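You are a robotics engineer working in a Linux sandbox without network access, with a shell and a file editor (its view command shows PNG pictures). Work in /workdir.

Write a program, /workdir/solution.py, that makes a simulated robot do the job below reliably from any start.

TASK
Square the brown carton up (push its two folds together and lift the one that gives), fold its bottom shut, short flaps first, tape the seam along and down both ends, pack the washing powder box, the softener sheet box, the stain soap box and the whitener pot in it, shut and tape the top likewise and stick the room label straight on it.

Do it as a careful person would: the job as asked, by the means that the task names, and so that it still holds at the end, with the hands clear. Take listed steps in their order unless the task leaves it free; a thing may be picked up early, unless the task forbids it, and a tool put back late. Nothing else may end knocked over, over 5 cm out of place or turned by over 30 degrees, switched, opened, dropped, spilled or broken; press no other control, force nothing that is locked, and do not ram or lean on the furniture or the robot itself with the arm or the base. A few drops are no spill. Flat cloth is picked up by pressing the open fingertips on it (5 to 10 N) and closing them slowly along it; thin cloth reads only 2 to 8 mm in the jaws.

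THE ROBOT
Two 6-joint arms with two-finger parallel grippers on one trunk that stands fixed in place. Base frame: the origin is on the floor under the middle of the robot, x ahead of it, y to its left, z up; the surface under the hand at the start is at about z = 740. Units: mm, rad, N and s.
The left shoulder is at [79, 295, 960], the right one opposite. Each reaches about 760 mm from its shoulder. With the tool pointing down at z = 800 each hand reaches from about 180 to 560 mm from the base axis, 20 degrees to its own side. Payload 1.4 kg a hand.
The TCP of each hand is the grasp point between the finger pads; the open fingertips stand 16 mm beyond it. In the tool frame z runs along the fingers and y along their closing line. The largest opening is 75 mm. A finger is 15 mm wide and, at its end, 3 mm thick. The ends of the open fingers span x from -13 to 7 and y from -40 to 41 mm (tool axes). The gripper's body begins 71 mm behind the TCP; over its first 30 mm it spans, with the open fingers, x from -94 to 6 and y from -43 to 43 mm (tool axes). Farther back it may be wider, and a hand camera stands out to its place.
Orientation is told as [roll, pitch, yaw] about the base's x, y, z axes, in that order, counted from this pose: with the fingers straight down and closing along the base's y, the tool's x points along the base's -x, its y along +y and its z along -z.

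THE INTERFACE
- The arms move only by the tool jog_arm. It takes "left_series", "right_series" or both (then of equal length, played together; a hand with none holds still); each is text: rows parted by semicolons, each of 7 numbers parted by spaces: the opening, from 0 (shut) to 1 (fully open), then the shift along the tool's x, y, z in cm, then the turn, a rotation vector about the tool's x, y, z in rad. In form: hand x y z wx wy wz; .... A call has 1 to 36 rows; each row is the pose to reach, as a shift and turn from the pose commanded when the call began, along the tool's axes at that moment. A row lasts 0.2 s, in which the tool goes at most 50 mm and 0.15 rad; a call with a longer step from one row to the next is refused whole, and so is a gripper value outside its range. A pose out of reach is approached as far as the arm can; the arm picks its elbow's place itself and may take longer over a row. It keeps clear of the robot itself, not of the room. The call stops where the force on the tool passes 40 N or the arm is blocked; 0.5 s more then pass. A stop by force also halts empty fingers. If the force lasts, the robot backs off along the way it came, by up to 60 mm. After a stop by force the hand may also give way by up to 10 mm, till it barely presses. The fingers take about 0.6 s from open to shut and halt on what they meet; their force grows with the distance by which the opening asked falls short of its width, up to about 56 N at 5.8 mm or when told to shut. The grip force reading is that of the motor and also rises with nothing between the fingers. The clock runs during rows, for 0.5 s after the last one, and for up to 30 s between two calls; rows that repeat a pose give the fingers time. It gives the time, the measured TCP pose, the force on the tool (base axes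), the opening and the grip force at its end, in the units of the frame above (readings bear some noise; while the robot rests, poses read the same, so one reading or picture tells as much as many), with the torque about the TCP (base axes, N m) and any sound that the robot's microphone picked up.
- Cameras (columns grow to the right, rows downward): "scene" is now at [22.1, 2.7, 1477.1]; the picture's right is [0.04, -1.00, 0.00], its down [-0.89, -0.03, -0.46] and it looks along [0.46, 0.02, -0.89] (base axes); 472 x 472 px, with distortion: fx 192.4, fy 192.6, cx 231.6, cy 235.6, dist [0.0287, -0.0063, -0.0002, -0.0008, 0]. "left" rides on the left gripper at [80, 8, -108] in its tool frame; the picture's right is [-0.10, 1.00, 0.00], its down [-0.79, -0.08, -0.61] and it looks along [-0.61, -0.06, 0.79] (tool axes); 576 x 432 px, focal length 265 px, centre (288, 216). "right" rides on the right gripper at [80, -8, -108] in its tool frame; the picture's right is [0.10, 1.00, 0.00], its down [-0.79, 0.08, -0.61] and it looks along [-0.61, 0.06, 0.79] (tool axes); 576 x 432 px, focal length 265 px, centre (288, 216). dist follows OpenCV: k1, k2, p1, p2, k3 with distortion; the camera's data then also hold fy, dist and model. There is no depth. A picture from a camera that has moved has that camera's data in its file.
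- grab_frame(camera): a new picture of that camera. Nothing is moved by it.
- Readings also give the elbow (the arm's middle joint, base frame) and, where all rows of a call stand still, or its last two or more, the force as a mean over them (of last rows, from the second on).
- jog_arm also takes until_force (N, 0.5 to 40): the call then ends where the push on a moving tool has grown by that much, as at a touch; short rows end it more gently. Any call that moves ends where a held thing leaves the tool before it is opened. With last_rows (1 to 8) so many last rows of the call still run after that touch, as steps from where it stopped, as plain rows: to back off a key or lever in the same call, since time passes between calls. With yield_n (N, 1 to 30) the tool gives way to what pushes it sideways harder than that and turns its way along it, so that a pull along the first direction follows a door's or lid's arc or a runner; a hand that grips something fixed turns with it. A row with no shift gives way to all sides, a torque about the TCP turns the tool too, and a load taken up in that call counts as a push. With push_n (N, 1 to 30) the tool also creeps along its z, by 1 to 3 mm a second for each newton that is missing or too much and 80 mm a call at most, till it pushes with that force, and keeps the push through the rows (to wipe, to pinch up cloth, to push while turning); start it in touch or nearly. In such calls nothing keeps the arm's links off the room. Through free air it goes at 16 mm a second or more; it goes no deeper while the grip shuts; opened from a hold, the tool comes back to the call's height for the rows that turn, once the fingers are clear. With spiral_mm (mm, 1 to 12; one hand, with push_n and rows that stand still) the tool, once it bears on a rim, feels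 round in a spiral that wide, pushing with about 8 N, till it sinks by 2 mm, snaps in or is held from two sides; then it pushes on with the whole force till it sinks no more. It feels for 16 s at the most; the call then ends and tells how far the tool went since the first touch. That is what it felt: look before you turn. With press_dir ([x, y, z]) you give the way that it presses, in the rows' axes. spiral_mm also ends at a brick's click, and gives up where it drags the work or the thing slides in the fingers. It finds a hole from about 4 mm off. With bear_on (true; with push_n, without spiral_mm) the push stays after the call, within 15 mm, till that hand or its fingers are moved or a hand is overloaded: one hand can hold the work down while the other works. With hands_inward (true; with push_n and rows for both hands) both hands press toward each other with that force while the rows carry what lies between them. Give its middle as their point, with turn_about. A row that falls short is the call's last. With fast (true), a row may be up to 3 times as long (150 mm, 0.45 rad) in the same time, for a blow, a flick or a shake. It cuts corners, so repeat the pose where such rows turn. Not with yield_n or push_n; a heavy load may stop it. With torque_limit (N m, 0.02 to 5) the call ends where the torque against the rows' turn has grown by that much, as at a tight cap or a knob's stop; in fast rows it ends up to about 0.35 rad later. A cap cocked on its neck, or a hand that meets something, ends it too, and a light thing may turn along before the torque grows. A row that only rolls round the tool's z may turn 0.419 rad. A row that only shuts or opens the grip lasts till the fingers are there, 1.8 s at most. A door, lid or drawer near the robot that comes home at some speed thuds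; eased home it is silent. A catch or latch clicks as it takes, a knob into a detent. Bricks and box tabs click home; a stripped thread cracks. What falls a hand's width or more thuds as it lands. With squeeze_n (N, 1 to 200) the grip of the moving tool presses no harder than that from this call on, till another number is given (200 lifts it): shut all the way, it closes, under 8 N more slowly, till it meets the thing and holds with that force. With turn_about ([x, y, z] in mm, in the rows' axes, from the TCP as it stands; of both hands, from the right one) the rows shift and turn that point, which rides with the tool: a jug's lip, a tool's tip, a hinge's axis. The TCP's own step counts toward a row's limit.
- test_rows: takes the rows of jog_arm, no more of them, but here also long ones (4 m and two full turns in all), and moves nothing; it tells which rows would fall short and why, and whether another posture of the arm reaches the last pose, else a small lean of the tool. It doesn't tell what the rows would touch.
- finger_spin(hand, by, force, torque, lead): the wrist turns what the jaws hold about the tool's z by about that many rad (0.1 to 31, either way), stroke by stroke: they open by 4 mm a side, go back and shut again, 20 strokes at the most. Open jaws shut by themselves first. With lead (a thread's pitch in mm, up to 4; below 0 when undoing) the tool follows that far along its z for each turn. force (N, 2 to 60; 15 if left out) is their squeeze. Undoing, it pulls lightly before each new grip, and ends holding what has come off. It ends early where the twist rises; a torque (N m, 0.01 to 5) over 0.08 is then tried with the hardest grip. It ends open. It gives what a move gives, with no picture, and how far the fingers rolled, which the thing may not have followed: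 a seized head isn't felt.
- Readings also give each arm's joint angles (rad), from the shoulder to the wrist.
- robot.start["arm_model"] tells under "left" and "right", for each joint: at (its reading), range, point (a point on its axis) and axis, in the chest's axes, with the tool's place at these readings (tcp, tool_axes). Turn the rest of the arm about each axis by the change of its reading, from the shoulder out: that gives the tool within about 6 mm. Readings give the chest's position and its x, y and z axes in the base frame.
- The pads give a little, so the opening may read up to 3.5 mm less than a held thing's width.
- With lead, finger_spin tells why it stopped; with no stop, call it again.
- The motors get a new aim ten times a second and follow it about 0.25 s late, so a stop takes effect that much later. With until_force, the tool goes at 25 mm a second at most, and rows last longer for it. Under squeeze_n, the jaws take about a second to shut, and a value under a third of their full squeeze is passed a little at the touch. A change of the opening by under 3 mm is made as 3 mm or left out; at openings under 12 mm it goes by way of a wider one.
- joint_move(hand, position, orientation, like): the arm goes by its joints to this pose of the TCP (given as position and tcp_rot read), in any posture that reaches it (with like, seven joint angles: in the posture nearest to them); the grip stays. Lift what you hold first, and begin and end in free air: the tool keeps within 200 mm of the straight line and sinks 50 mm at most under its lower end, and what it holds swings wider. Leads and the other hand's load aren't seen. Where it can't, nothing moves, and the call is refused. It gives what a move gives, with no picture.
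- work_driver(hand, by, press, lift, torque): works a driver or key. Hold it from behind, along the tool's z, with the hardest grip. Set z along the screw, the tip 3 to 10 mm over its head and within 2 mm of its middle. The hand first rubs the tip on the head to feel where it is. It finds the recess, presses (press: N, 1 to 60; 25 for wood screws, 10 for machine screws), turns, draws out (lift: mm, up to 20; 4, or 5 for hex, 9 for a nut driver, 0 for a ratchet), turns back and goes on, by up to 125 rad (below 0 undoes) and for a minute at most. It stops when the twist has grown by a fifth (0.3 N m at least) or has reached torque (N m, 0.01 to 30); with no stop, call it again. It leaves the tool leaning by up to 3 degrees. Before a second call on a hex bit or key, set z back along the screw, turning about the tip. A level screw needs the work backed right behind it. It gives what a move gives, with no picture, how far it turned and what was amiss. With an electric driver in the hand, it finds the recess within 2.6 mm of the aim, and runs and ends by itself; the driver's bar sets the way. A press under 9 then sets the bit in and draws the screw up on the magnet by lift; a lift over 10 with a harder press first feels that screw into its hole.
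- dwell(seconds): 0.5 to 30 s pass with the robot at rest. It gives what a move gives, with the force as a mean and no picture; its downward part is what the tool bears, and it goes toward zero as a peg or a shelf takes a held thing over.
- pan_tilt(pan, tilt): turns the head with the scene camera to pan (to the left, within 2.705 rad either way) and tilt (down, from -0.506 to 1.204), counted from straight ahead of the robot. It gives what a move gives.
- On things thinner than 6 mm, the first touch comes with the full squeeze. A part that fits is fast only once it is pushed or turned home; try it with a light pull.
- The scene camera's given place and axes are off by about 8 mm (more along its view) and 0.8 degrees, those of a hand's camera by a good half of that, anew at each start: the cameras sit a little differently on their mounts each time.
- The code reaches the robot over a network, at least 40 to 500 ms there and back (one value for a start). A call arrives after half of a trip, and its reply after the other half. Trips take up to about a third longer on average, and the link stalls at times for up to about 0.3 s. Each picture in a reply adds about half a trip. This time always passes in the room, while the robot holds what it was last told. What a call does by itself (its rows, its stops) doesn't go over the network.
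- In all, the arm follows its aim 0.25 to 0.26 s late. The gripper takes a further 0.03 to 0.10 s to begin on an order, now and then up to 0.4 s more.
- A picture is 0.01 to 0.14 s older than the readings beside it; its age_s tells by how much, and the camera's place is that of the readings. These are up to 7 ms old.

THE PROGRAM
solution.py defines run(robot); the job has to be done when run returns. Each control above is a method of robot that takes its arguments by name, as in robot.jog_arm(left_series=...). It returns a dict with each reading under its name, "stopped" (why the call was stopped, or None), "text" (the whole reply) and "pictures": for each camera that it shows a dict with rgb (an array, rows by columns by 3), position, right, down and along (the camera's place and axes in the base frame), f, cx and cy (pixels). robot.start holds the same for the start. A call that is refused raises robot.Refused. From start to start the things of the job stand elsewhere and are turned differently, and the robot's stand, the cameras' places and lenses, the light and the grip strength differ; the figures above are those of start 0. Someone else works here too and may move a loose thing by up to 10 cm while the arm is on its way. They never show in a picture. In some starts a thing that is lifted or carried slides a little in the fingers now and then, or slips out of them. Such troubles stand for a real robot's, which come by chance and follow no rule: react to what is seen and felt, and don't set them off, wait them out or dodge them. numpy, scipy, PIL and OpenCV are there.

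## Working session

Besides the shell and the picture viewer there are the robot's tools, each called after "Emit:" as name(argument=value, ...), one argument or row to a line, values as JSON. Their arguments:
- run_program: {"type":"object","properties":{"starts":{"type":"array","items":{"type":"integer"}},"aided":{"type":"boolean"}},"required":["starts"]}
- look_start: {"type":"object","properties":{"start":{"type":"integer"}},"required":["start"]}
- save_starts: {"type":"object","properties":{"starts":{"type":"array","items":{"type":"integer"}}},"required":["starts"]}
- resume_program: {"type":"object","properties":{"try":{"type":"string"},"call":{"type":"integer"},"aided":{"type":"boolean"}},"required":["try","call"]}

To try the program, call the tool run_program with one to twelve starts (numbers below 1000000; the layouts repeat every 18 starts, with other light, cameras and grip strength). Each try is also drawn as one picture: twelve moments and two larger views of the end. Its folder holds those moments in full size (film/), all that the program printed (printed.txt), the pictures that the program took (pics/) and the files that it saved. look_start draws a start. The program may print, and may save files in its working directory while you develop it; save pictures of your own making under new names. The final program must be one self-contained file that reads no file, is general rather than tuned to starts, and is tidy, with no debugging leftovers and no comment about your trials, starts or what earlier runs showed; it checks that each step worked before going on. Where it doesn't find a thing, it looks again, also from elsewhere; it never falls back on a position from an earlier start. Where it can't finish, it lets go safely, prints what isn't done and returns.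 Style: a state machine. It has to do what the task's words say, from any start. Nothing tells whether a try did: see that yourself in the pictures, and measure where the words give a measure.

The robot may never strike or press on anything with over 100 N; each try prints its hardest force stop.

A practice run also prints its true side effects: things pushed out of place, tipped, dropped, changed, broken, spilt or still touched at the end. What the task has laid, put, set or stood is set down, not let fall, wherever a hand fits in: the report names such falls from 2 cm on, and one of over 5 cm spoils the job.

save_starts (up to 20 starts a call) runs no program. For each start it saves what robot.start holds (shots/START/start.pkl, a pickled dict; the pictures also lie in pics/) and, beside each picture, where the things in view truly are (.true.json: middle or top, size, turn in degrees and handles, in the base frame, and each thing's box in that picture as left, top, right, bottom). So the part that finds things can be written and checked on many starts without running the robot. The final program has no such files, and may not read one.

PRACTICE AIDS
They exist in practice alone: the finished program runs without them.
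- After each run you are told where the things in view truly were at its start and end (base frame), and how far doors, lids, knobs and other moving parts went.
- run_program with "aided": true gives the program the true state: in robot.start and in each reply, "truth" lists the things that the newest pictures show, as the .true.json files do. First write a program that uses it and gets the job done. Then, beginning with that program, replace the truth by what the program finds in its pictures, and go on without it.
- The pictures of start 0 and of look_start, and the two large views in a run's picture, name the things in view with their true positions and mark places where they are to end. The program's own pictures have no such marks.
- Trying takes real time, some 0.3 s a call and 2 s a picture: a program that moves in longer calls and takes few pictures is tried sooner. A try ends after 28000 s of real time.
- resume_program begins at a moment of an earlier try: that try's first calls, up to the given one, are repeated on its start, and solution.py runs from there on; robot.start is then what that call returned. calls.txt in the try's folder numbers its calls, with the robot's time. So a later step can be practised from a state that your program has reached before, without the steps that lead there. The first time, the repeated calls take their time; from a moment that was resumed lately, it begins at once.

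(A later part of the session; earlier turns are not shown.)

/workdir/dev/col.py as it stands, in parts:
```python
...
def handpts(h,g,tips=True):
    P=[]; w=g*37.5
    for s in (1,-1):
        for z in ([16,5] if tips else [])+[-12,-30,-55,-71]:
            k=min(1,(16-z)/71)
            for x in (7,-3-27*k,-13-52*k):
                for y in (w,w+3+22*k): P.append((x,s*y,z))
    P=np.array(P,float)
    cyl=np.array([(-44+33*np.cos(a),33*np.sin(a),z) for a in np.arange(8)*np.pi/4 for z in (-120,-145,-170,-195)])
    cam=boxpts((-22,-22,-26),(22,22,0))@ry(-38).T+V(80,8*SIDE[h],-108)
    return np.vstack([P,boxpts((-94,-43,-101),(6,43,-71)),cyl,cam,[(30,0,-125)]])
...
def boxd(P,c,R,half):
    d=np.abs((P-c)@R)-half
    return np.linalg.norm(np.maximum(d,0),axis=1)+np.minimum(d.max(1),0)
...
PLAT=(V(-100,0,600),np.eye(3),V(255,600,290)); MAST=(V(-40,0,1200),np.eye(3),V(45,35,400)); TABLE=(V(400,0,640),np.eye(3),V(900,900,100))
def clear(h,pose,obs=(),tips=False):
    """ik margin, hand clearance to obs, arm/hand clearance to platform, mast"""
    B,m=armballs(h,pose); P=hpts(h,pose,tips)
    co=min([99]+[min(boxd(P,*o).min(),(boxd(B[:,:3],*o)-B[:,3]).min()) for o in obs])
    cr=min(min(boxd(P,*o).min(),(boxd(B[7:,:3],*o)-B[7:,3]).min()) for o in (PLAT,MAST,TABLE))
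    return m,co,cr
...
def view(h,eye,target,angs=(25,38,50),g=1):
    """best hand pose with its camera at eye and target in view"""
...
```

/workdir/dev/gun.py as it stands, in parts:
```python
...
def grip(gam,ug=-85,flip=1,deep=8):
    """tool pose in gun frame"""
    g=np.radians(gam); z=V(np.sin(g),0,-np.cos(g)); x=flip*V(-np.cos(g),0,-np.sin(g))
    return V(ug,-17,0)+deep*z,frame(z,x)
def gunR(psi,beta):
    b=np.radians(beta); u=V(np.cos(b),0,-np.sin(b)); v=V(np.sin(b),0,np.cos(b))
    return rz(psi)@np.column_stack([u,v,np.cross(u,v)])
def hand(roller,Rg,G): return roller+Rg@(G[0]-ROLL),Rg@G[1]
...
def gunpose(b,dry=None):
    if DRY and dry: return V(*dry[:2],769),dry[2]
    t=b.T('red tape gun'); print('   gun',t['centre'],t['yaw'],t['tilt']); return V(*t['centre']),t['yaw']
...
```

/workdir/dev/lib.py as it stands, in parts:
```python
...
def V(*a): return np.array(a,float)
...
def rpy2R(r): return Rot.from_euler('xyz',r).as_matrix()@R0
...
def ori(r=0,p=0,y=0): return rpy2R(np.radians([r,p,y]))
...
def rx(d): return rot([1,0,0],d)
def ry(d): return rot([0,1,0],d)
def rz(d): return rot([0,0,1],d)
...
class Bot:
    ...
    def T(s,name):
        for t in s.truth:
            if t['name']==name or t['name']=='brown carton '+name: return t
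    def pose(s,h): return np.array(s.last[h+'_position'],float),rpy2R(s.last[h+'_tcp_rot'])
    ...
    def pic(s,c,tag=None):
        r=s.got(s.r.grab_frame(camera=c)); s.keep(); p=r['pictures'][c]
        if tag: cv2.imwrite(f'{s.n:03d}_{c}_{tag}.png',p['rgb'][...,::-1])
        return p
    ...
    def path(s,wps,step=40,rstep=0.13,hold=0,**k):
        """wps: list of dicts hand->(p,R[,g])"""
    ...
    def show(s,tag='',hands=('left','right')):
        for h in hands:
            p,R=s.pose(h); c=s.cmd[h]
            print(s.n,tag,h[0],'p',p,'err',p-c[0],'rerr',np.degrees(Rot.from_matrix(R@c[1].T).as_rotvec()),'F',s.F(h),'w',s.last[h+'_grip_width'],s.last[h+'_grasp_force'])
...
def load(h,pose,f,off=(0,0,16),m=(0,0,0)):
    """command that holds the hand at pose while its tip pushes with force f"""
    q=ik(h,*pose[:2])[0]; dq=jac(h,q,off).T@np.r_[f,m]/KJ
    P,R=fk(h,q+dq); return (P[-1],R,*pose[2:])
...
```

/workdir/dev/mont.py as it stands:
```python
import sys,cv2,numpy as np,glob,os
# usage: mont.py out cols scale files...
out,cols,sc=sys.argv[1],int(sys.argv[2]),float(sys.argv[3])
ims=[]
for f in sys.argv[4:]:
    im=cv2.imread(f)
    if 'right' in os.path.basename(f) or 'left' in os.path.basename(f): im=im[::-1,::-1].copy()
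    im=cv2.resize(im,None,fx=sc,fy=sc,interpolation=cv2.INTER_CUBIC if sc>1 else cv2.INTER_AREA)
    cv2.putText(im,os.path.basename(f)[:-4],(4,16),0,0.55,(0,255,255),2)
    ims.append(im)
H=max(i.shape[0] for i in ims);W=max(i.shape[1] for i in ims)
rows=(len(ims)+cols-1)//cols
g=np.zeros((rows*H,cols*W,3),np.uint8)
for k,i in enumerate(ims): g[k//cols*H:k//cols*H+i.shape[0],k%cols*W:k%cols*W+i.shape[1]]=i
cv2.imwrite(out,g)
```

View /workdir/tmp/m.png

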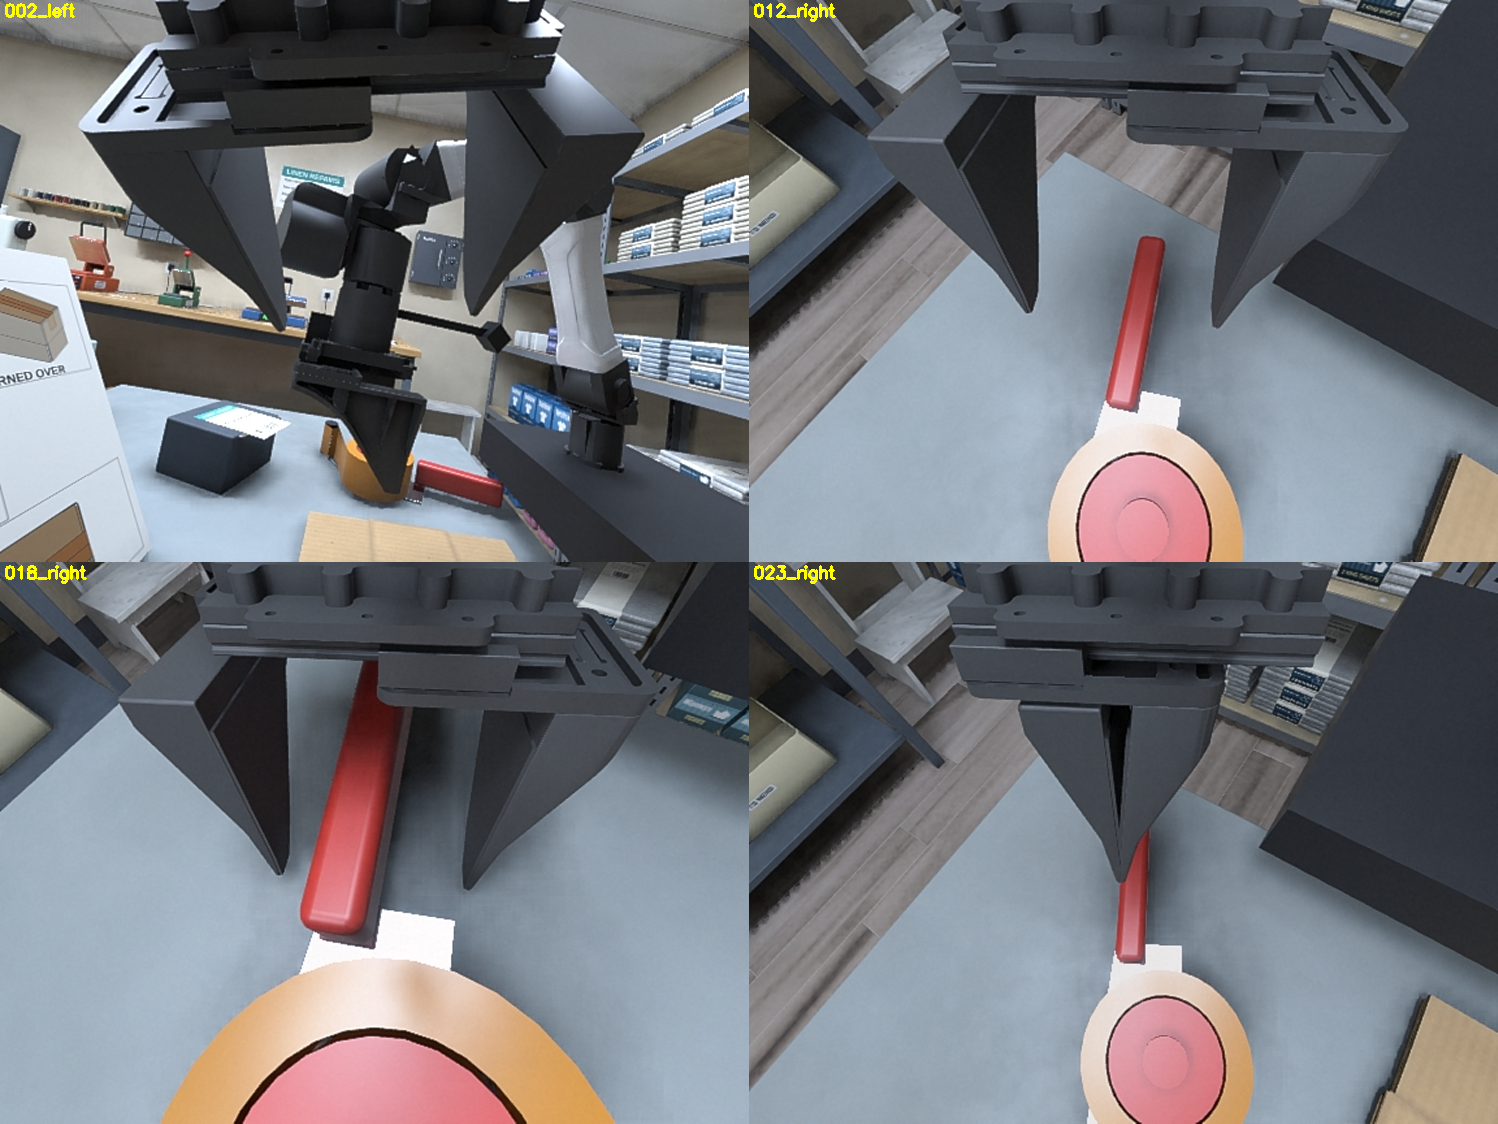

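View /workdir/runs/031_start0/film.png

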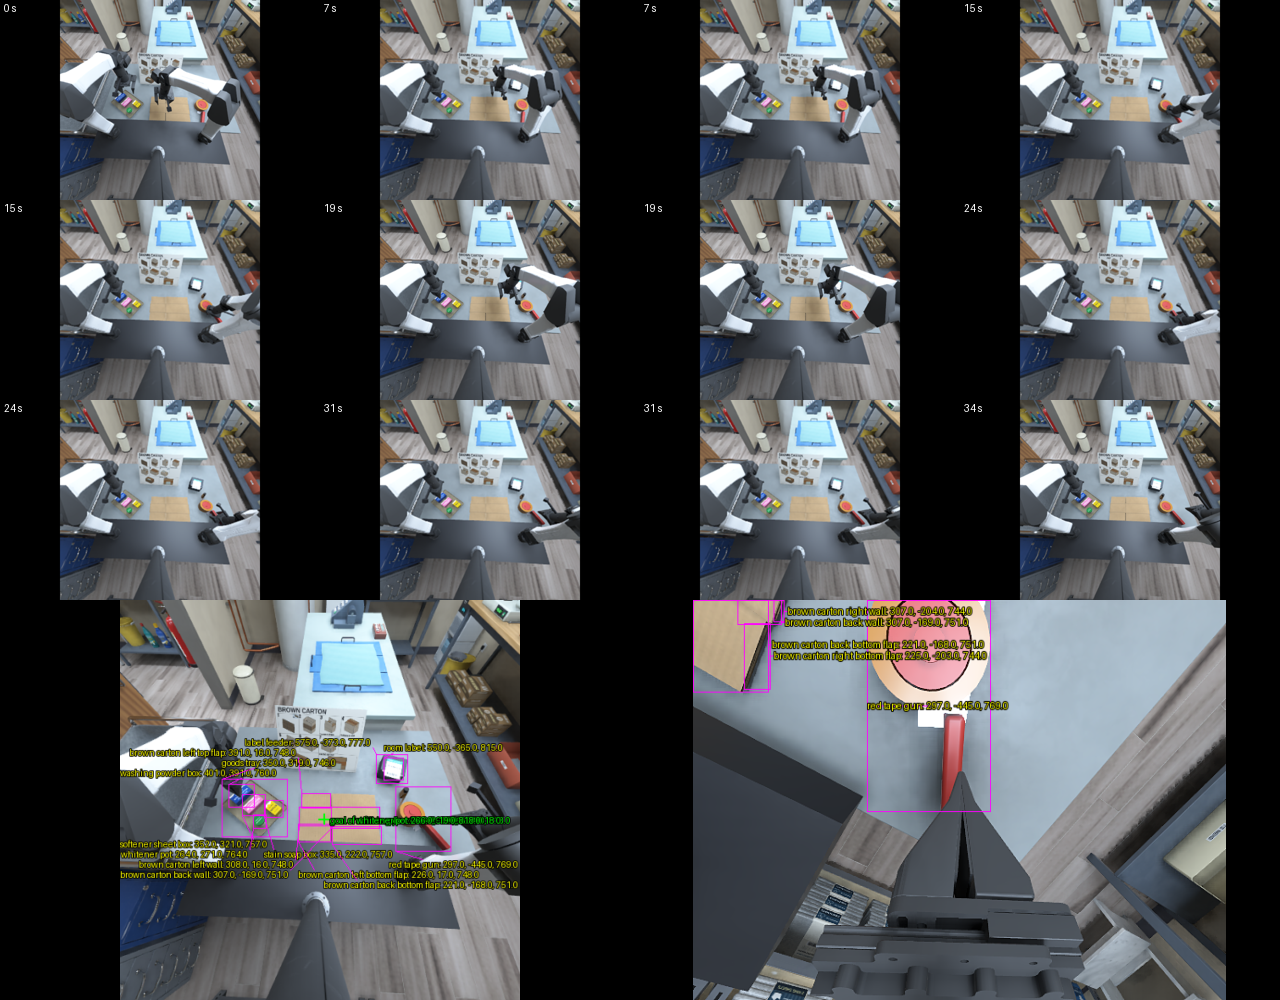

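```bash
cd /workdir && cat runs/031_start0/calls.txt | cut -c1-150 && cat > solution.py <<'E'
import sys; sys.path.insert(0,'/workdir/dev')
from col import *
from gun import *
def run(robot):
    b=Bot(robot,res=(31,16)); Z=V(0,0,1); b.strict=False
    P=b.cmd['right']
    b.path([dict(left=view('left',(330,-200,900),(280,-480,800),(25,38)))],hold=1)
    for z in (10,20,35,50,70,90,110,140,170):
        b.path([dict(right=(P[0]+z*Z,P[1]),step=10)],hold=2); b.show(hands=['right']); print('   T',b.last['right_torque']); gunpose(b,(0,0,0))
        if z in (50,110): b.pic('right'); b.pic('left')
E
python dev/dry.py
```

```text
1 3.8 s jog_arm
2 3.9 s grab_frame
3 7.5 s jog_arm
4 11.1 s jog_arm
5 14.9 s jog_arm
6 16.8 s jog_arm
7 19.2 s jog_arm
8 19.3 s grab_frame
9 21.1 s joint_move
10 21.2 s grab_frame
11 23.3 s jog_arm
12 24.5 s jog_arm
13 25.5 s jog_arm
14 26.5 s jog_arm
15 26.6 s grab_frame
16 28.5 s jog_arm
17 30.9 s jog_arm
18 33.3 s jog_arm
19 33.4 s grab_frame
   T [0.07, 0.19, 0.14]
   T [0.07, 0.19, 0.14]
   T [0.07, 0.19, 0.14]
   T [0.07, 0.19, 0.14]
   T [0.07, 0.19, 0.14]
   T [0.07, 0.19, 0.14]
   T [0.07, 0.19, 0.14]
   T [0.07, 0.19, 0.14]
   T [0.07, 0.19, 0.14]
dry ok, 17 s
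```

Emit:
resume_program(
  try="031_start0",
  call=16,
  aided=true,
)

```text
start 0: the program ran to its end; ended at 47 s after 14 calls; force stops 0; side effects: kit gun is still touched; picture: runs/032_start0/film.png
truly, at the start (base frame, mm): brown carton middle [308.0, -19.0, 742.0], turned -90.0 degrees; washing powder box middle [401.0, 391.0, 760.0], turned 145.0 degrees; brown carton inside top [266.0, -19.0, 818.0], turned -90.0 degrees; softener sheet box middle [352.0, 321.0, 757.0], turned 145.0 degrees; stain soap box middle [335.0, 222.0, 757.0], turned 145.0 degrees; whitener pot middle [264.0, 271.0, 764.0], turned 145.0 degrees; room label middle [550.0, -365.0, 815.0], turned -108.0 degrees; brown carton left bottom flap middle [226.0, 17.0, 748.0], turned to 0.0 degrees (shut 90.0, open 0.0); brown carton left wall middle [308.0, 16.0, 748.0], turned to 2.0 degrees (shut 90.0, open 0.0); brown carton front bottom flap middle [222.0, -18.0, 742.0], turned to 0.0 degrees (shut 90.0, open 0.0); brown carton left top flap middle [391.0, 16.0, 748.0], turned to 0.0 degrees (shut 90.0, open 0.0); brown carton front top flap middle [395.0, -19.0, 742.0], turned to 0.0 degrees (shut 90.0, open 0.0); brown carton back bottom flap middle [221.0, -168.0, 751.0], turned to 0.0 degrees (shut 90.0, open 0.0); brown carton back wall middle [307.0, -169.0, 751.0], turned to 178.0 degrees (shut 90.0, open 0.0); goods tray middle [350.0, 319.0, 746.0], turned 145.0 degrees; brown carton back top flap middle [394.0, -169.0, 751.0], turned to 0.0 degrees (shut 90.0, open 0.0)
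truly, at the end (base frame, mm): washing powder box middle [401.0, 391.0, 760.0], turned 145.0 degrees; softener sheet box middle [352.0, 321.0, 757.0], turned 145.0 degrees; stain soap box middle [335.0, 222.0, 757.0], turned 145.0 degrees; whitener pot middle [264.0, 271.0, 764.0], turned 145.0 degrees; room label middle [550.0, -365.0, 815.0], turned -108.0 degrees; red tape gun middle [291.0, -440.0, 906.0], turned 29.0 degrees; brown carton right bottom flap middle [225.0, -203.0, 744.0], turned to -0.0 degrees (shut 90.0, open 0.0); brown carton back wall middle [307.0, -169.0, 751.0], turned to 178.0 degrees (shut 90.0, open 0.0); brown carton back bottom flap middle [221.0, -168.0, 751.0], turned to 0.0 degrees (shut 90.0, open 0.0); brown carton back top flap middle [394.0, -169.0, 751.0], turned to 0.0 degrees (shut 90.0, open 0.0); label feeder middle [575.0, -373.0, 777.0], turned -108.0 degrees; brown carton front bottom flap middle [222.0, -18.0, 742.0], turned to 0.0 degrees (shut 90.0, open 0.0); brown carton left wall middle [308.0, 16.0, 748.0], turned to 2.0 degrees (shut 90.0, open 0.0); brown carton left bottom flap middle [226.0, 17.0, 748.0], turned to 0.0 degrees (shut 90.0, open 0.0); brown carton left top flap middle [391.0, 16.0, 748.0], turned to 0.0 degrees (shut 90.0, open 0.0)
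truly, parts that move: brown carton left bottom flap turns from 90 (shut) to 0 (open) degrees: 0 at the start, 0 to 0 on the way, 0 at the end; brown carton left wall turns from 90 (shut) to 0 (open) degrees: 2 at the start, 2 to 2 on the way, 2 at the end; brown carton front bottom flap turns from 90 (shut) to 0 (open) degrees: 0 at the start, 0 to 0 on the way, 0 at the end; brown carton left top flap turns from 90 (shut) to 0 (open) degrees: 0 at the start, 0 to 0 on the way, 0 at the end; brown carton front top flap turns from 90 (shut) to 0 (open) degrees: 0 at the start, 0 to 0 on the way, 0 at the end; brown carton back bottom flap turns from 90 (shut) to 0 (open) degrees: 0 at the start, 0 to 0 on the way, 0 at the end; brown carton back wall turns from 90 (shut) to 0 (open) degrees: 178 at the start, 178 to 178 on the way, 178 at the end; brown carton back top flap turns from 90 (shut) to 0 (open) degrees: 0 at the start, 0 to 0 on the way, 0 at the end
18  r p [ 263.8 -483.5  762.4] err [-1.8 -2.1 -6.6] rerr [-0.3  0.6 -0.1] F [ 0.2 -4.4 -5.7] w 21.8 55.9
   T [-0.12, -0.07, 0.09]
   gun [300.0, -439.0, 771.0] 29.0 3
19  r p [ 261.3 -481.   773.8] err [-4.3  0.4 -5.2] rerr [-0.2  1.5 -0.3] F [-0.4 -1.8  0.7] w 21.8 55.7
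   T [-0.08, -0.02, 0.05]
   gun [295.0, -438.0, 770.0] 28.0 3
20  r p [ 255.6 -477.8  780.8] err [-10.    3.6 -13.2] rerr [-0.   3.2 -0.2] F [-1.  -1.7 -9.5] w 21.8 56.0
   T [-0.25, 0.09, 0.06]
   gun [290.0, -435.0, 775.0] 28.0 3
21  r p [ 255.1 -477.   793.6] err [-10.5   4.4 -15.4] rerr [ 0.2  3.3 -0.3] F [-0.9  0.5 -9. ] w 21.8 56.7
   T [-0.29, 0.11, 0.06]
   gun [289.0, -435.0, 788.0] 28.0 2
24  r p [ 255.2 -477.2  815.1] err [-10.4   4.2 -13.9] rerr [ 0.2  3.4 -0.3] F [ 0.2  0.6 -8.1] w 21.8 55.6
   T [-0.23, 0.09, 0.01]
   gun [289.0, -435.0, 809.0] 28.0 2
25  r p [ 254.8 -477.7  834.1] err [-10.8   3.7 -14.9] rerr [ 0.4  3.5 -0.5] F [ 1.1  1.  -7.6] w 21.8 55.6
   T [-0.27, 0.13, -0.05]
   gun [289.0, -435.0, 828.0] 29.0 2
26  r p [ 255.3 -477.5  853.5] err [-10.3   3.9 -15.5] rerr [ 0.4  3.6 -0.3] F [ 0.3  0.5 -8.9] w 21.8 56.5
   T [-0.28, 0.1, -0.06]
   gun [289.0, -436.0, 847.0] 29.0 2
29  r p [ 256.4 -478.3  882.3] err [ -9.2   3.1 -16.7] rerr [ 0.6  3.6 -0.2] F [ 1.1  0.2 -8.3] w 21.8 56.4
   T [-0.25, 0.12, -0.05]
   gun [290.0, -437.0, 875.0] 29.0 2
30  r p [ 258.2 -480.3  912.6] err [ -7.4   1.1 -16.4] rerr [ 0.5  3.7 -0.1] F [ 1.3 -0.3 -7.2] w 21.8 56.4
   T [-0.29, 0.12, -0.04]
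   gun [291.0, -440.0, 906.0] 29.0 2
```

```bash
cd /workdir && ls tmp | head -80; ls runs/00[1-6]*/pics | grep png | head -60
```

```text
a.png
b.png
c.png
f2.py
flip.py
kin.py
m.png
pe.py
r.py
s.py
scenes0.png
scenes1.png
top.py
000_left.png
000_right.png
000_scene.png
000_left.png
000_right.png
000_scene.png
002_scene.png
005_right.png
008_right.png
010_right.png
012_right.png
015_right.png
017_right.png
020_right.png
000_left.png
000_right.png
000_scene.png
002_scene.png
004_right.png
007_right.png
009_right.png
013_right.png
015_right.png
018_right.png
021_right.png
024_right.png
028_right.png
029_scene.png
000_left.png
000_right.png
000_scene.png
008_left.png
009_right.png
010_scene.png
015_left.png
017_right.png
025_left.png
026_right.png
027_scene.png
000_left.png
000_right.png
000_scene.png
011_right.png
018_right.png
```

```bash
cd /workdir && python dev/mont.py tmp/m.png 2 1.3 runs/032_start0/pics/0[2-9]*.png && ls runs/032_start0/pics
```

```text
029_right.json
029_right.png
030_left.json
030_left.png
034_right.json
034_right.png
035_left.json
035_left.png
```

View /workdir/tmp/m.png

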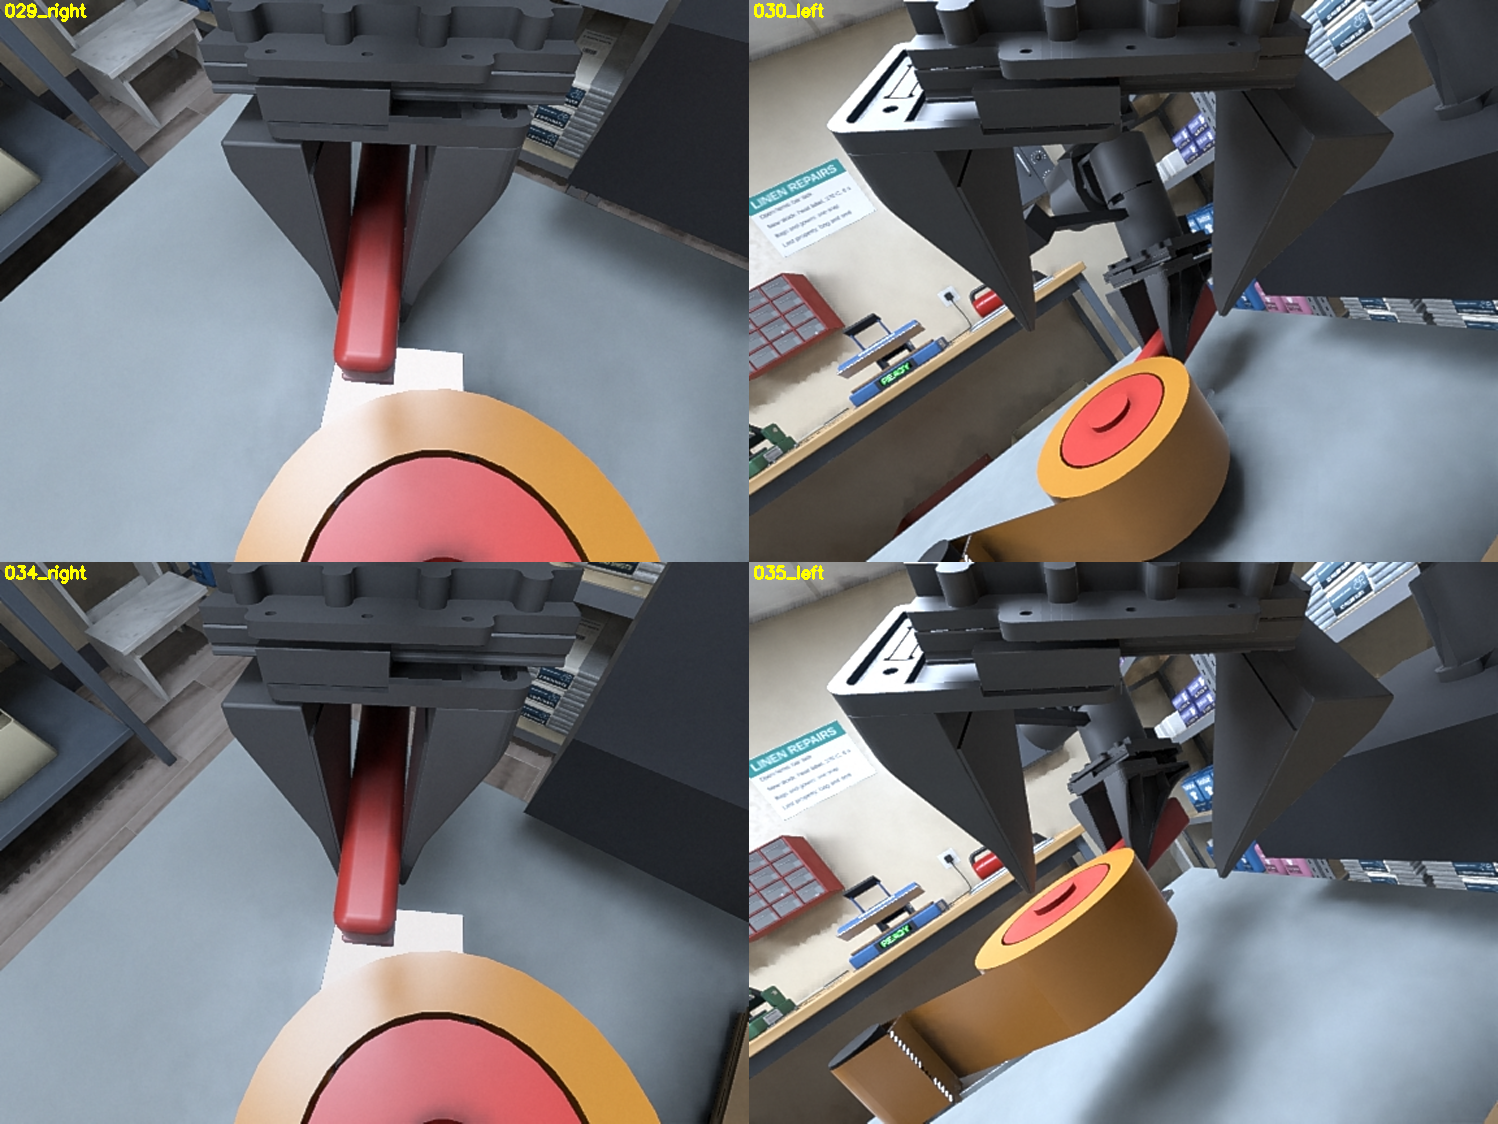

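```bash
cd /workdir && ls -d runs/00[1-4]*; python dev/mont.py tmp/m.png 4 0.62 runs/002*/pics/0[0-2][0-9]_right.png runs/003*/pics/0[0-2][0-9]_right.png
```

```text
runs/002_start1
runs/003_start6
runs/004_start0
```

View /workdir/tmp/m.png

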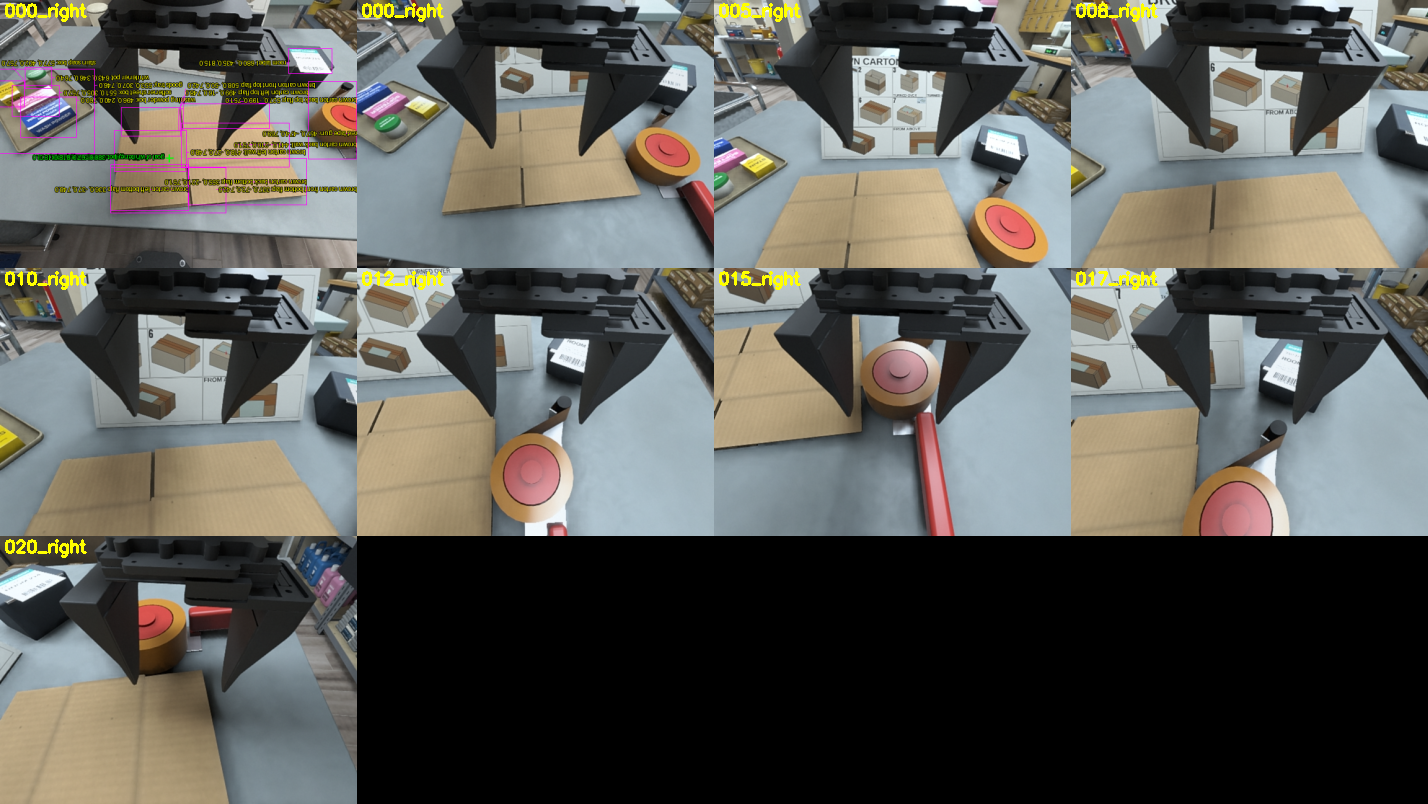

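```bash
cd /workdir
sed -i 's/cam=boxpts((-22,-22,-26),(22,22,0))/cam=boxpts((-15,-15,-28),(15,15,0))/' dev/col.py
cat > solution.py <<'E'
import sys; sys.path.insert(0,'/workdir/dev')
from col import *
from gun import *
def run(robot):
    b=Bot(robot,res=(32,30)); Z=V(0,0,1)
    G=grip(15,ug=-55,flip=-1)
    def H(x,z,be,psi=-10,y=-80,f=(0,0,0)):
        return hand(V(400,y,z)+rz(psi)@V(x,0,0),gunR(psi,be),G)
    def gp():
        t=b.T('red tape gun'); print('   gun',t and (t['centre'],t['yaw'],t['tilt'],t.get('handles')), [x for x in b.truth if 'tape' in x['name'] and 'gun' not in x['name']])
    b.path([dict(left=view('left',(430,60,930),(640,0,860),(38,)))],hold=1); b.pic('left')
    b.path([dict(left=(V(300,250,950),ori(),1))])
    mid=hand(V(520,-250,950),rz(15)@ry(20)@rx(50),G)
    for p in (mid,H(0,850,60)): print(clear('right',(*p,.3)))
    b.path([dict(right=mid),dict(right=H(0,850,60))],hold=2); b.show(hands=['right']); gp()
    b.path([dict(left=view('left',(400,70,850),(400,-80,860),(38,)))],hold=1); b.pic('left'); b.pic('right')
E
python dev/dry.py
```

```text
(np.float64(-0.5790410846249627), 99, np.float64(206.87261151762183))
(np.float64(0.558457130317406), 99, np.float64(182.31718735640976))
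!! reach right row 10 [ 340.5 -206.4 1035.7] [-0.16, 0.06, 1.82, 1.66, 0.6, 3.14] -1.08reach
```

```bash
cd /workdir && cat >> dev/col.py <<'E'
def jline(h,A,B,n=10,lift=0):
    """waypoints from pose A to pose B, straight in joint angles"""
    qa,qb=ik(h,*A[:2])[0],ik(h,*B[:2])[0]; o=[]
    for t in np.linspace(0,1,n+1)[1:]:
        P,R=fk(h,qa+(qb-qa)*t); o.append({h:(P[-1]+V(0,0,lift*np.sin(np.pi*t)),R,*B[2:])})
    return o
E
cat >> dev/gun.py <<'E'
GUNPTS=np.array([(u,v,w) for w in (-29,29) for u,v in [(35.5+54*np.cos(a),8.5+54*np.sin(a)) for a in np.arange(12)*np.pi/6]+[(141.5+12*np.cos(a),-50.5+12*np.sin(a)) for a in np.arange(8)*np.pi/4]+[(130,-25)]]+[(u,v,w) for u in (-153,-93,-33) for v in (-29,-5) for w in (-19,19)])
def gunof(pose,G):
    Rg=pose[1]@G[1].T; return pose[0]-Rg@G[0],Rg
def gunpts(pose,G):
    c,Rg=gunof(pose,G); return c+GUNPTS@Rg.T
E
python - <<'E'
import sys; sys.path.insert(0,'/workdir/dev')
from col import *
from gun import *
G=grip(15,ug=-55,flip=-1)
A=pickle.load(open('runs/032_start0/state.pkl','rb'))[30][0]['right']
B=hand(V(400,-80,850),gunR(-10,60),G)
print(np.round(ik('right',*A)[0],2).tolist(),np.round(ik('right',*B)[0],2).tolist())
print(B)
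for w in jline('right',A,B):
    p=w['right']; P=gunpts(p,G); print(p[0],gunof(p,G)[0],P[:,2].min().round(),boxd(P,*PLAT).min().round(),np.round(clear('right',(*p,.3)),2))
E
```

```text
[-1.04, -0.05, 2.15, 1.01, 1.31, 1.69] [0.45, -0.4, 2.5, -0.2, 0.79, -0.77]
(array([ 334.2,  -60.5, 1035.1]), array([[ 0.4, -0.9,  0.3],
       [-0.3,  0.2,  0.9],
       [-0.8, -0.5, -0.2]]))
[ 300.3 -449.1  934.6] [ 323.4 -398.3  940.5] 901.0 75.0 [ 0.6 99.  83.4]
[ 327.3 -412.   939.8] [ 329.1 -355.9  939.6] 888.0 132.0 [  0.8  99.  111. ]
[ 347.5 -372.4  944.7] [ 329.2 -320.3  934.7] 872.0 110.0 [  0.8  99.  150.2]
[ 362.  -331.6  949.7] [ 329.1 -291.7  927.9] 853.0 99.0 [  0.8  99.  142.1]
[ 371.8 -289.9  955.7] [ 333.2 -267.4  921.8] 838.0 91.0 [  0.7  99.  111.3]
[ 377.5 -246.9  963.7] [ 343.1 -243.   919.5] 820.0 74.0 [ 0.7 99.  95.1]
[ 378.5 -202.1  974.9] [ 357.6 -213.7  924.1] 796.0 87.0 [  0.7  99.  100.3]
[ 373.1 -155.3  990.3] [ 371.8 -175.9  938.1] 787.0 126.0 [  0.6  99.  121.7]
[ 359.1 -107.4 1010.4] [ 379.4 -128.8  962.7] 800.0 179.0 [  0.6  99.  159.7]
[ 334.2  -60.5 1035.1] [373.4 -75.3 997.8] 838.0 200.0 [  0.6  99.  182.3]
```

```bash
cd /workdir && cat > solution.py <<'E'
import sys; sys.path.insert(0,'/workdir/dev')
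from col import *
from gun import *
def run(robot):
    b=Bot(robot,res=(32,30)); Z=V(0,0,1)
    G=grip(15,ug=-55,flip=-1)
    def H(x,z,be,psi=-10,y=-80,f=(0,0,0)):
        return hand(V(400,y,z)+rz(psi)@V(x,0,0),gunR(psi,be),G)
    def gp():
        t=b.T('red tape gun'); print('   gun',t and (t['centre'],t['yaw'],t['tilt'],t.get('handles')), [x for x in b.truth if 'tape' in x['name'] and 'gun' not in x['name']])
    b.path([dict(left=view('left',(440,40,900),(640,0,850),(38,)))],hold=1); b.pic('left')
    b.path([dict(left=(V(300,250,950),ori(),1))])
    b.path(jline('right',b.cmd['right'],H(0,850,60),lift=30),hold=2); b.show(hands=['right']); gp()
    b.path([dict(left=view('left',(400,90,860),(400,-80,860),(38,)))],hold=1); b.pic('left'); b.pic('right')
E
python dev/dry.py
```

```text
   gun ([291.0, -440.0, 906.0], 29.0, 2, [[218.0, -500.0, 909.0]]) []
dry ok, 21 s
```

Emit:
resume_program(
  try="032_start0",
  call=30,
  aided=true,
)

```text
start 0: the program ran to its end; ended at 69 s after 8 calls; force stops 0; side effects: kit gun is still touched; picture: runs/033_start0/film.png
truly, at the start (base frame, mm): brown carton middle [308.0, -19.0, 742.0], turned -90.0 degrees; washing powder box middle [401.0, 391.0, 760.0], turned 145.0 degrees; brown carton inside top [266.0, -19.0, 818.0], turned -90.0 degrees; softener sheet box middle [352.0, 321.0, 757.0], turned 145.0 degrees; stain soap box middle [335.0, 222.0, 757.0], turned 145.0 degrees; whitener pot middle [264.0, 271.0, 764.0], turned 145.0 degrees; room label middle [550.0, -365.0, 815.0], turned -108.0 degrees; brown carton left bottom flap middle [226.0, 17.0, 748.0], turned to 0.0 degrees (shut 90.0, open 0.0); brown carton left wall middle [308.0, 16.0, 748.0], turned to 2.0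 degrees (shut 90.0, open 0.0); brown carton front bottom flap middle [222.0, -18.0, 742.0], turned to 0.0 degrees (shut 90.0, open 0.0); brown carton left top flap middle [391.0, 16.0, 748.0], turned to 0.0 degrees (shut 90.0, open 0.0); brown carton front top flap middle [395.0, -19.0, 742.0], turned to 0.0 degrees (shut 90.0, open 0.0); brown carton back bottom flap middle [221.0, -168.0, 751.0], turned to 0.0 degrees (shut 90.0, open 0.0); brown carton back wall middle [307.0, -169.0, 751.0], turned to 178.0 degrees (shut 90.0, open 0.0); goods tray middle [350.0, 319.0, 746.0], turned 145.0 degrees; brown carton back top flap middle [394.0, -169.0, 751.0], turned to 0.0 degrees (shut 90.0, open 0.0)
truly, at the end (base frame, mm): brown carton inside top [266.0, -19.0, 818.0], turned -90.0 degrees; softener sheet box middle [352.0, 321.0, 757.0], turned 145.0 degrees; stain soap box middle [335.0, 222.0, 757.0], turned 145.0 degrees; whitener pot middle [264.0, 271.0, 764.0], turned 145.0 degrees; room label middle [550.0, -365.0, 815.0], turned -108.0 degrees; red tape gun middle [361.0, -82.0, 962.0], turned -8.0 degrees; brown carton front top flap middle [395.0, -19.0, 742.0], turned to 0.0 degrees (shut 90.0, open 0.0); brown carton left top flap middle [391.0, 16.0, 748.0], turned to 0.0 degrees (shut 90.0, open 0.0); brown carton left wall middle [308.0, 16.0, 748.0], turned to 2.0 degrees (shut 90.0, open 0.0); brown carton back top flap middle [394.0, -169.0, 751.0], turned to 0.0 degrees (shut 90.0, open 0.0); brown carton back wall middle [307.0, -169.0, 751.0], turned to 178.0 degrees (shut 90.0, open 0.0); brown carton left bottom flap middle [226.0, 17.0, 748.0], turned to 0.0 degrees (shut 90.0, open 0.0); brown carton front bottom flap middle [222.0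, -18.0, 742.0], turned to 0.0 degrees (shut 90.0, open 0.0); brown carton back bottom flap middle [221.0, -168.0, 751.0], turned to 0.0 degrees (shut 90.0, open 0.0); carton leaflet middle [679.0, 12.0, 873.0], turned -93.0 degrees; goods tray middle [350.0, 319.0, 746.0], turned 145.0 degrees
truly, parts that move: brown carton left bottom flap turns from 90 (shut) to 0 (open) degrees: 0 at the start, 0 to 0 on the way, 0 at the end; brown carton left wall turns from 90 (shut) to 0 (open) degrees: 2 at the start, 2 to 2 on the way, 2 at the end; brown carton front bottom flap turns from 90 (shut) to 0 (open) degrees: 0 at the start, 0 to 0 on the way, 0 at the end; brown carton left top flap turns from 90 (shut) to 0 (open) degrees: 0 at the start, 0 to 0 on the way, 0 at the end; brown carton front top flap turns from 90 (shut) to 0 (open) degrees: 0 at the start, 0 to 0 on the way, 0 at the end; brown carton back bottom flap turns from 90 (shut) to 0 (open) degrees: 0 at the start, 0 to 0 on the way, 0 at the end; brown carton back wall turns from 90 (shut) to 0 (open) degrees: 178 at the start, 178 to 178 on the way, 178 at the end; brown carton back top flap turns from 90 (shut) to 0 (open) degrees: 0 at the start, 0 to 0 on the way, 0 at the end
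35  r p [325.3 -69.1 999.8] err [ -8.9  -8.6 -35.3] rerr [-3.4 10.3 -2.3] F [ 4.7  0.3 -2.2] w 21.8 56.0
   gun ([361.0, -79.0, 966.0], -7.0, 91, [[302.0, -72.0, 1040.0]]) []
```

```bash
cd /workdir && ls runs/033_start0/pics && python dev/mont.py tmp/m.png 2 1.3 runs/033_start0/pics/0[3-9]*.png
```

```text
043_left.json
043_left.png
050_left.json
050_left.png
051_right.json
051_right.png
```

View /workdir/tmp/m.png

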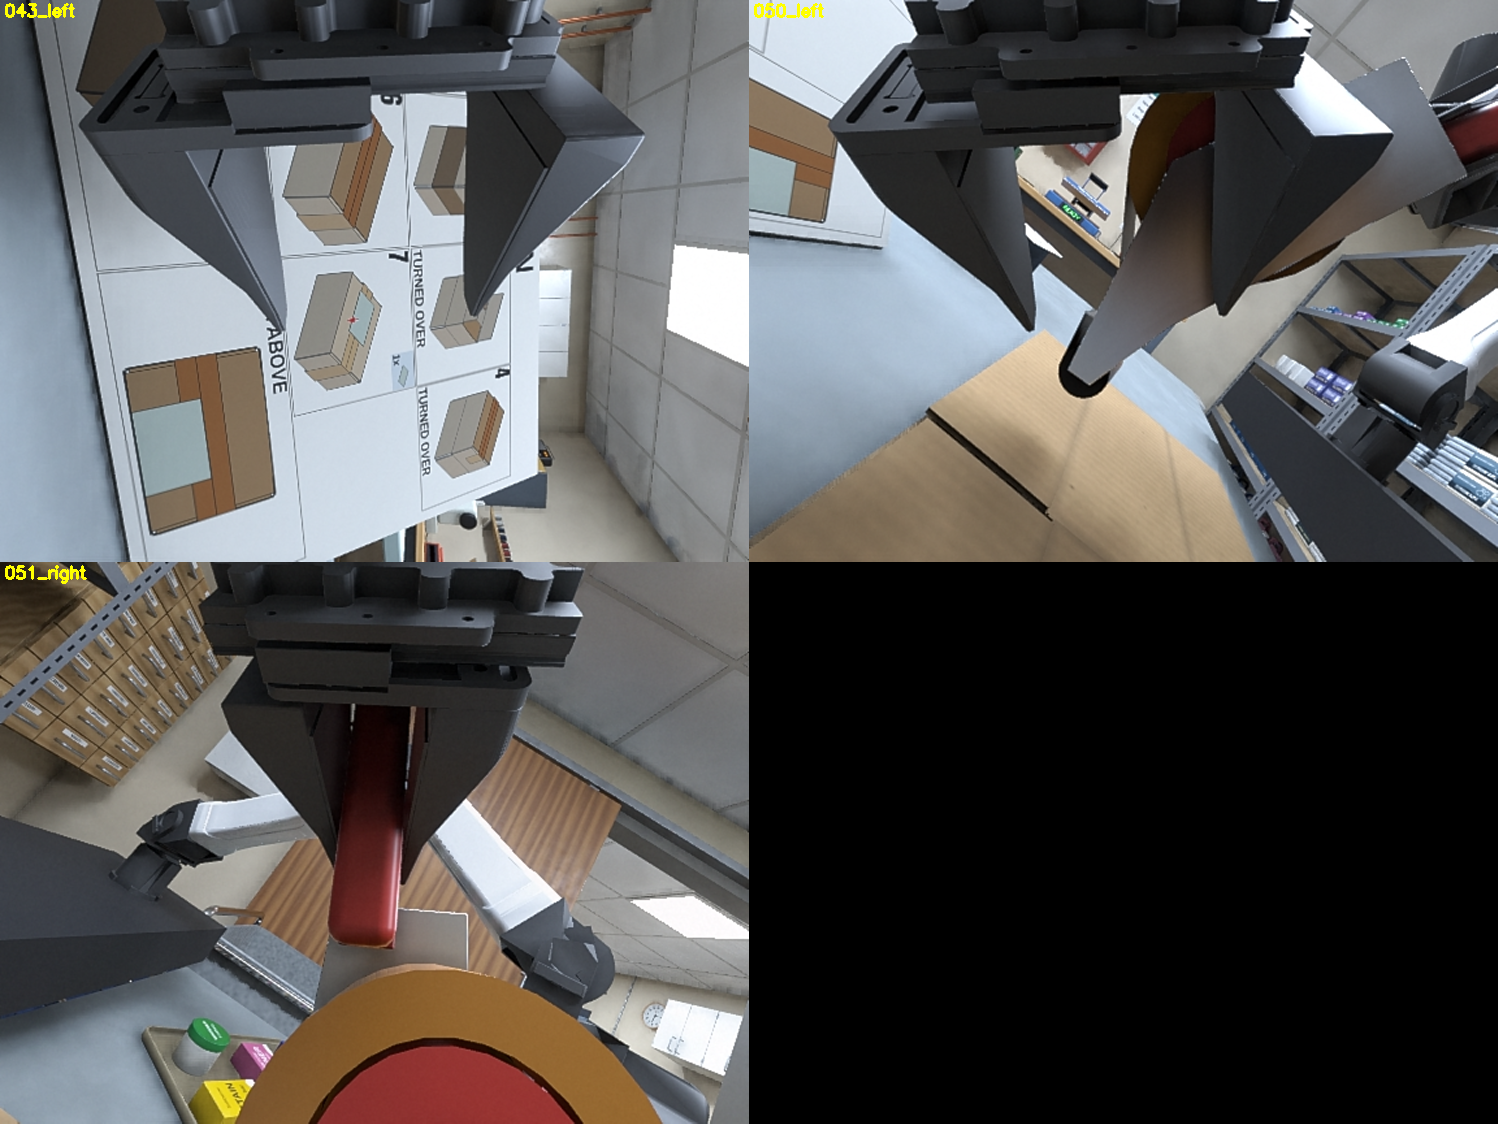

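```bash
cd /workdir && python - <<'E'
import sys; sys.path.insert(0,'/workdir/dev')
from col import *
from gun import *
G=grip(15,ug=-55,flip=-1)
L=pickle.load(open('runs/033_start0/state.pkl','rb'))
for n in (21,26,30,35):
    c,g,l=L[n]; q=q6(l,'right'); qc=ik('right',*c['right'])[0]
    print(n,'dq',np.round(q-qc,3).tolist())
    for u in (0,20,40):
        off=G[1].T@(V(u,0,0)-G[0]); print('    u',u,np.round(jac('right',q,off).T@V(0,0,-6,0,0,0)/KJ,3).tolist())
    print('   tau',np.round(jac('right',q).T@np.r_[l['right_wrist_force'],l['right_torque']],2).tolist(),l['right_wrist_force'])
    P=(np.array(l['right_position']),rpy2R(l['right_tcp_rot'])); print('   gun by reading',gunof(P,G)[0],[t['centre'] for t in l['truth'] if 'gun' in t['name']])
E
```

```text
21 dq [0.003, 0.031, 0.022, -0.023, 0.049, 0.006]
    u 0 [0.0, 0.017, 0.012, -0.003, 0.072, -0.001]
    u 20 [0.0, 0.017, 0.012, -0.001, 0.083, -0.0]
    u 40 [0.0, 0.017, 0.012, 0.0, 0.094, -0.0]
   tau [-0.0, 2.04, 1.68, 0.06, 1.02, -0.13] [-0.9, 0.5, -9.0]
   gun by reading [ 297.1 -440.2  799. ] [[289.0, -435.0, 788.0]]
26 dq [0.003, 0.024, 0.026, -0.014, 0.05, 0.006]
    u 0 [0.0, 0.017, 0.015, -0.003, 0.072, -0.0]
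    u 20 [0.0, 0.017, 0.015, -0.002, 0.083, 0.0]
    u 40 [0.0, 0.017, 0.016, -0.001, 0.094, 0.0]
   tau [0.09, 1.91, 1.81, -0.09, 0.84, 0.02] [0.3, 0.5, -8.9]
   gun by reading [ 297.3 -440.7  858.9] [[289.0, -436.0, 847.0]]
30 dq [-1.481, 0.383, -0.327, 1.2, 0.576, 2.471]
    u 0 [0.0, 0.017, 0.017, -0.003, 0.072, -0.0]
    u 20 [0.0, 0.017, 0.018, -0.002, 0.083, 0.0]
    u 40 [0.0, 0.017, 0.018, -0.001, 0.094, 0.001]
   tau [0.13, 1.47, 1.26, -0.37, 0.66, 0.05] [1.3, -0.3, -7.2]
   gun by reading [ 300.1 -443.4  917.9] [[291.0, -440.0, 906.0]]
35 dq [-0.004, 0.027, 0.007, 0.116, 0.027, 0.052]
    u 0 [0.0, 0.025, 0.033, 0.107, 0.016, 0.027]
    u 20 [0.0, 0.026, 0.033, 0.109, 0.014, 0.03]
    u 40 [0.0, 0.026, 0.033, 0.112, 0.013, 0.034]
   tau [-1.1, 1.31, 0.45, 0.26, 0.71, 0.3] [4.7, 0.3, -2.2]
   gun by reading [356.7 -87.7 957.1] [[361.0, -79.0, 966.0]]
```

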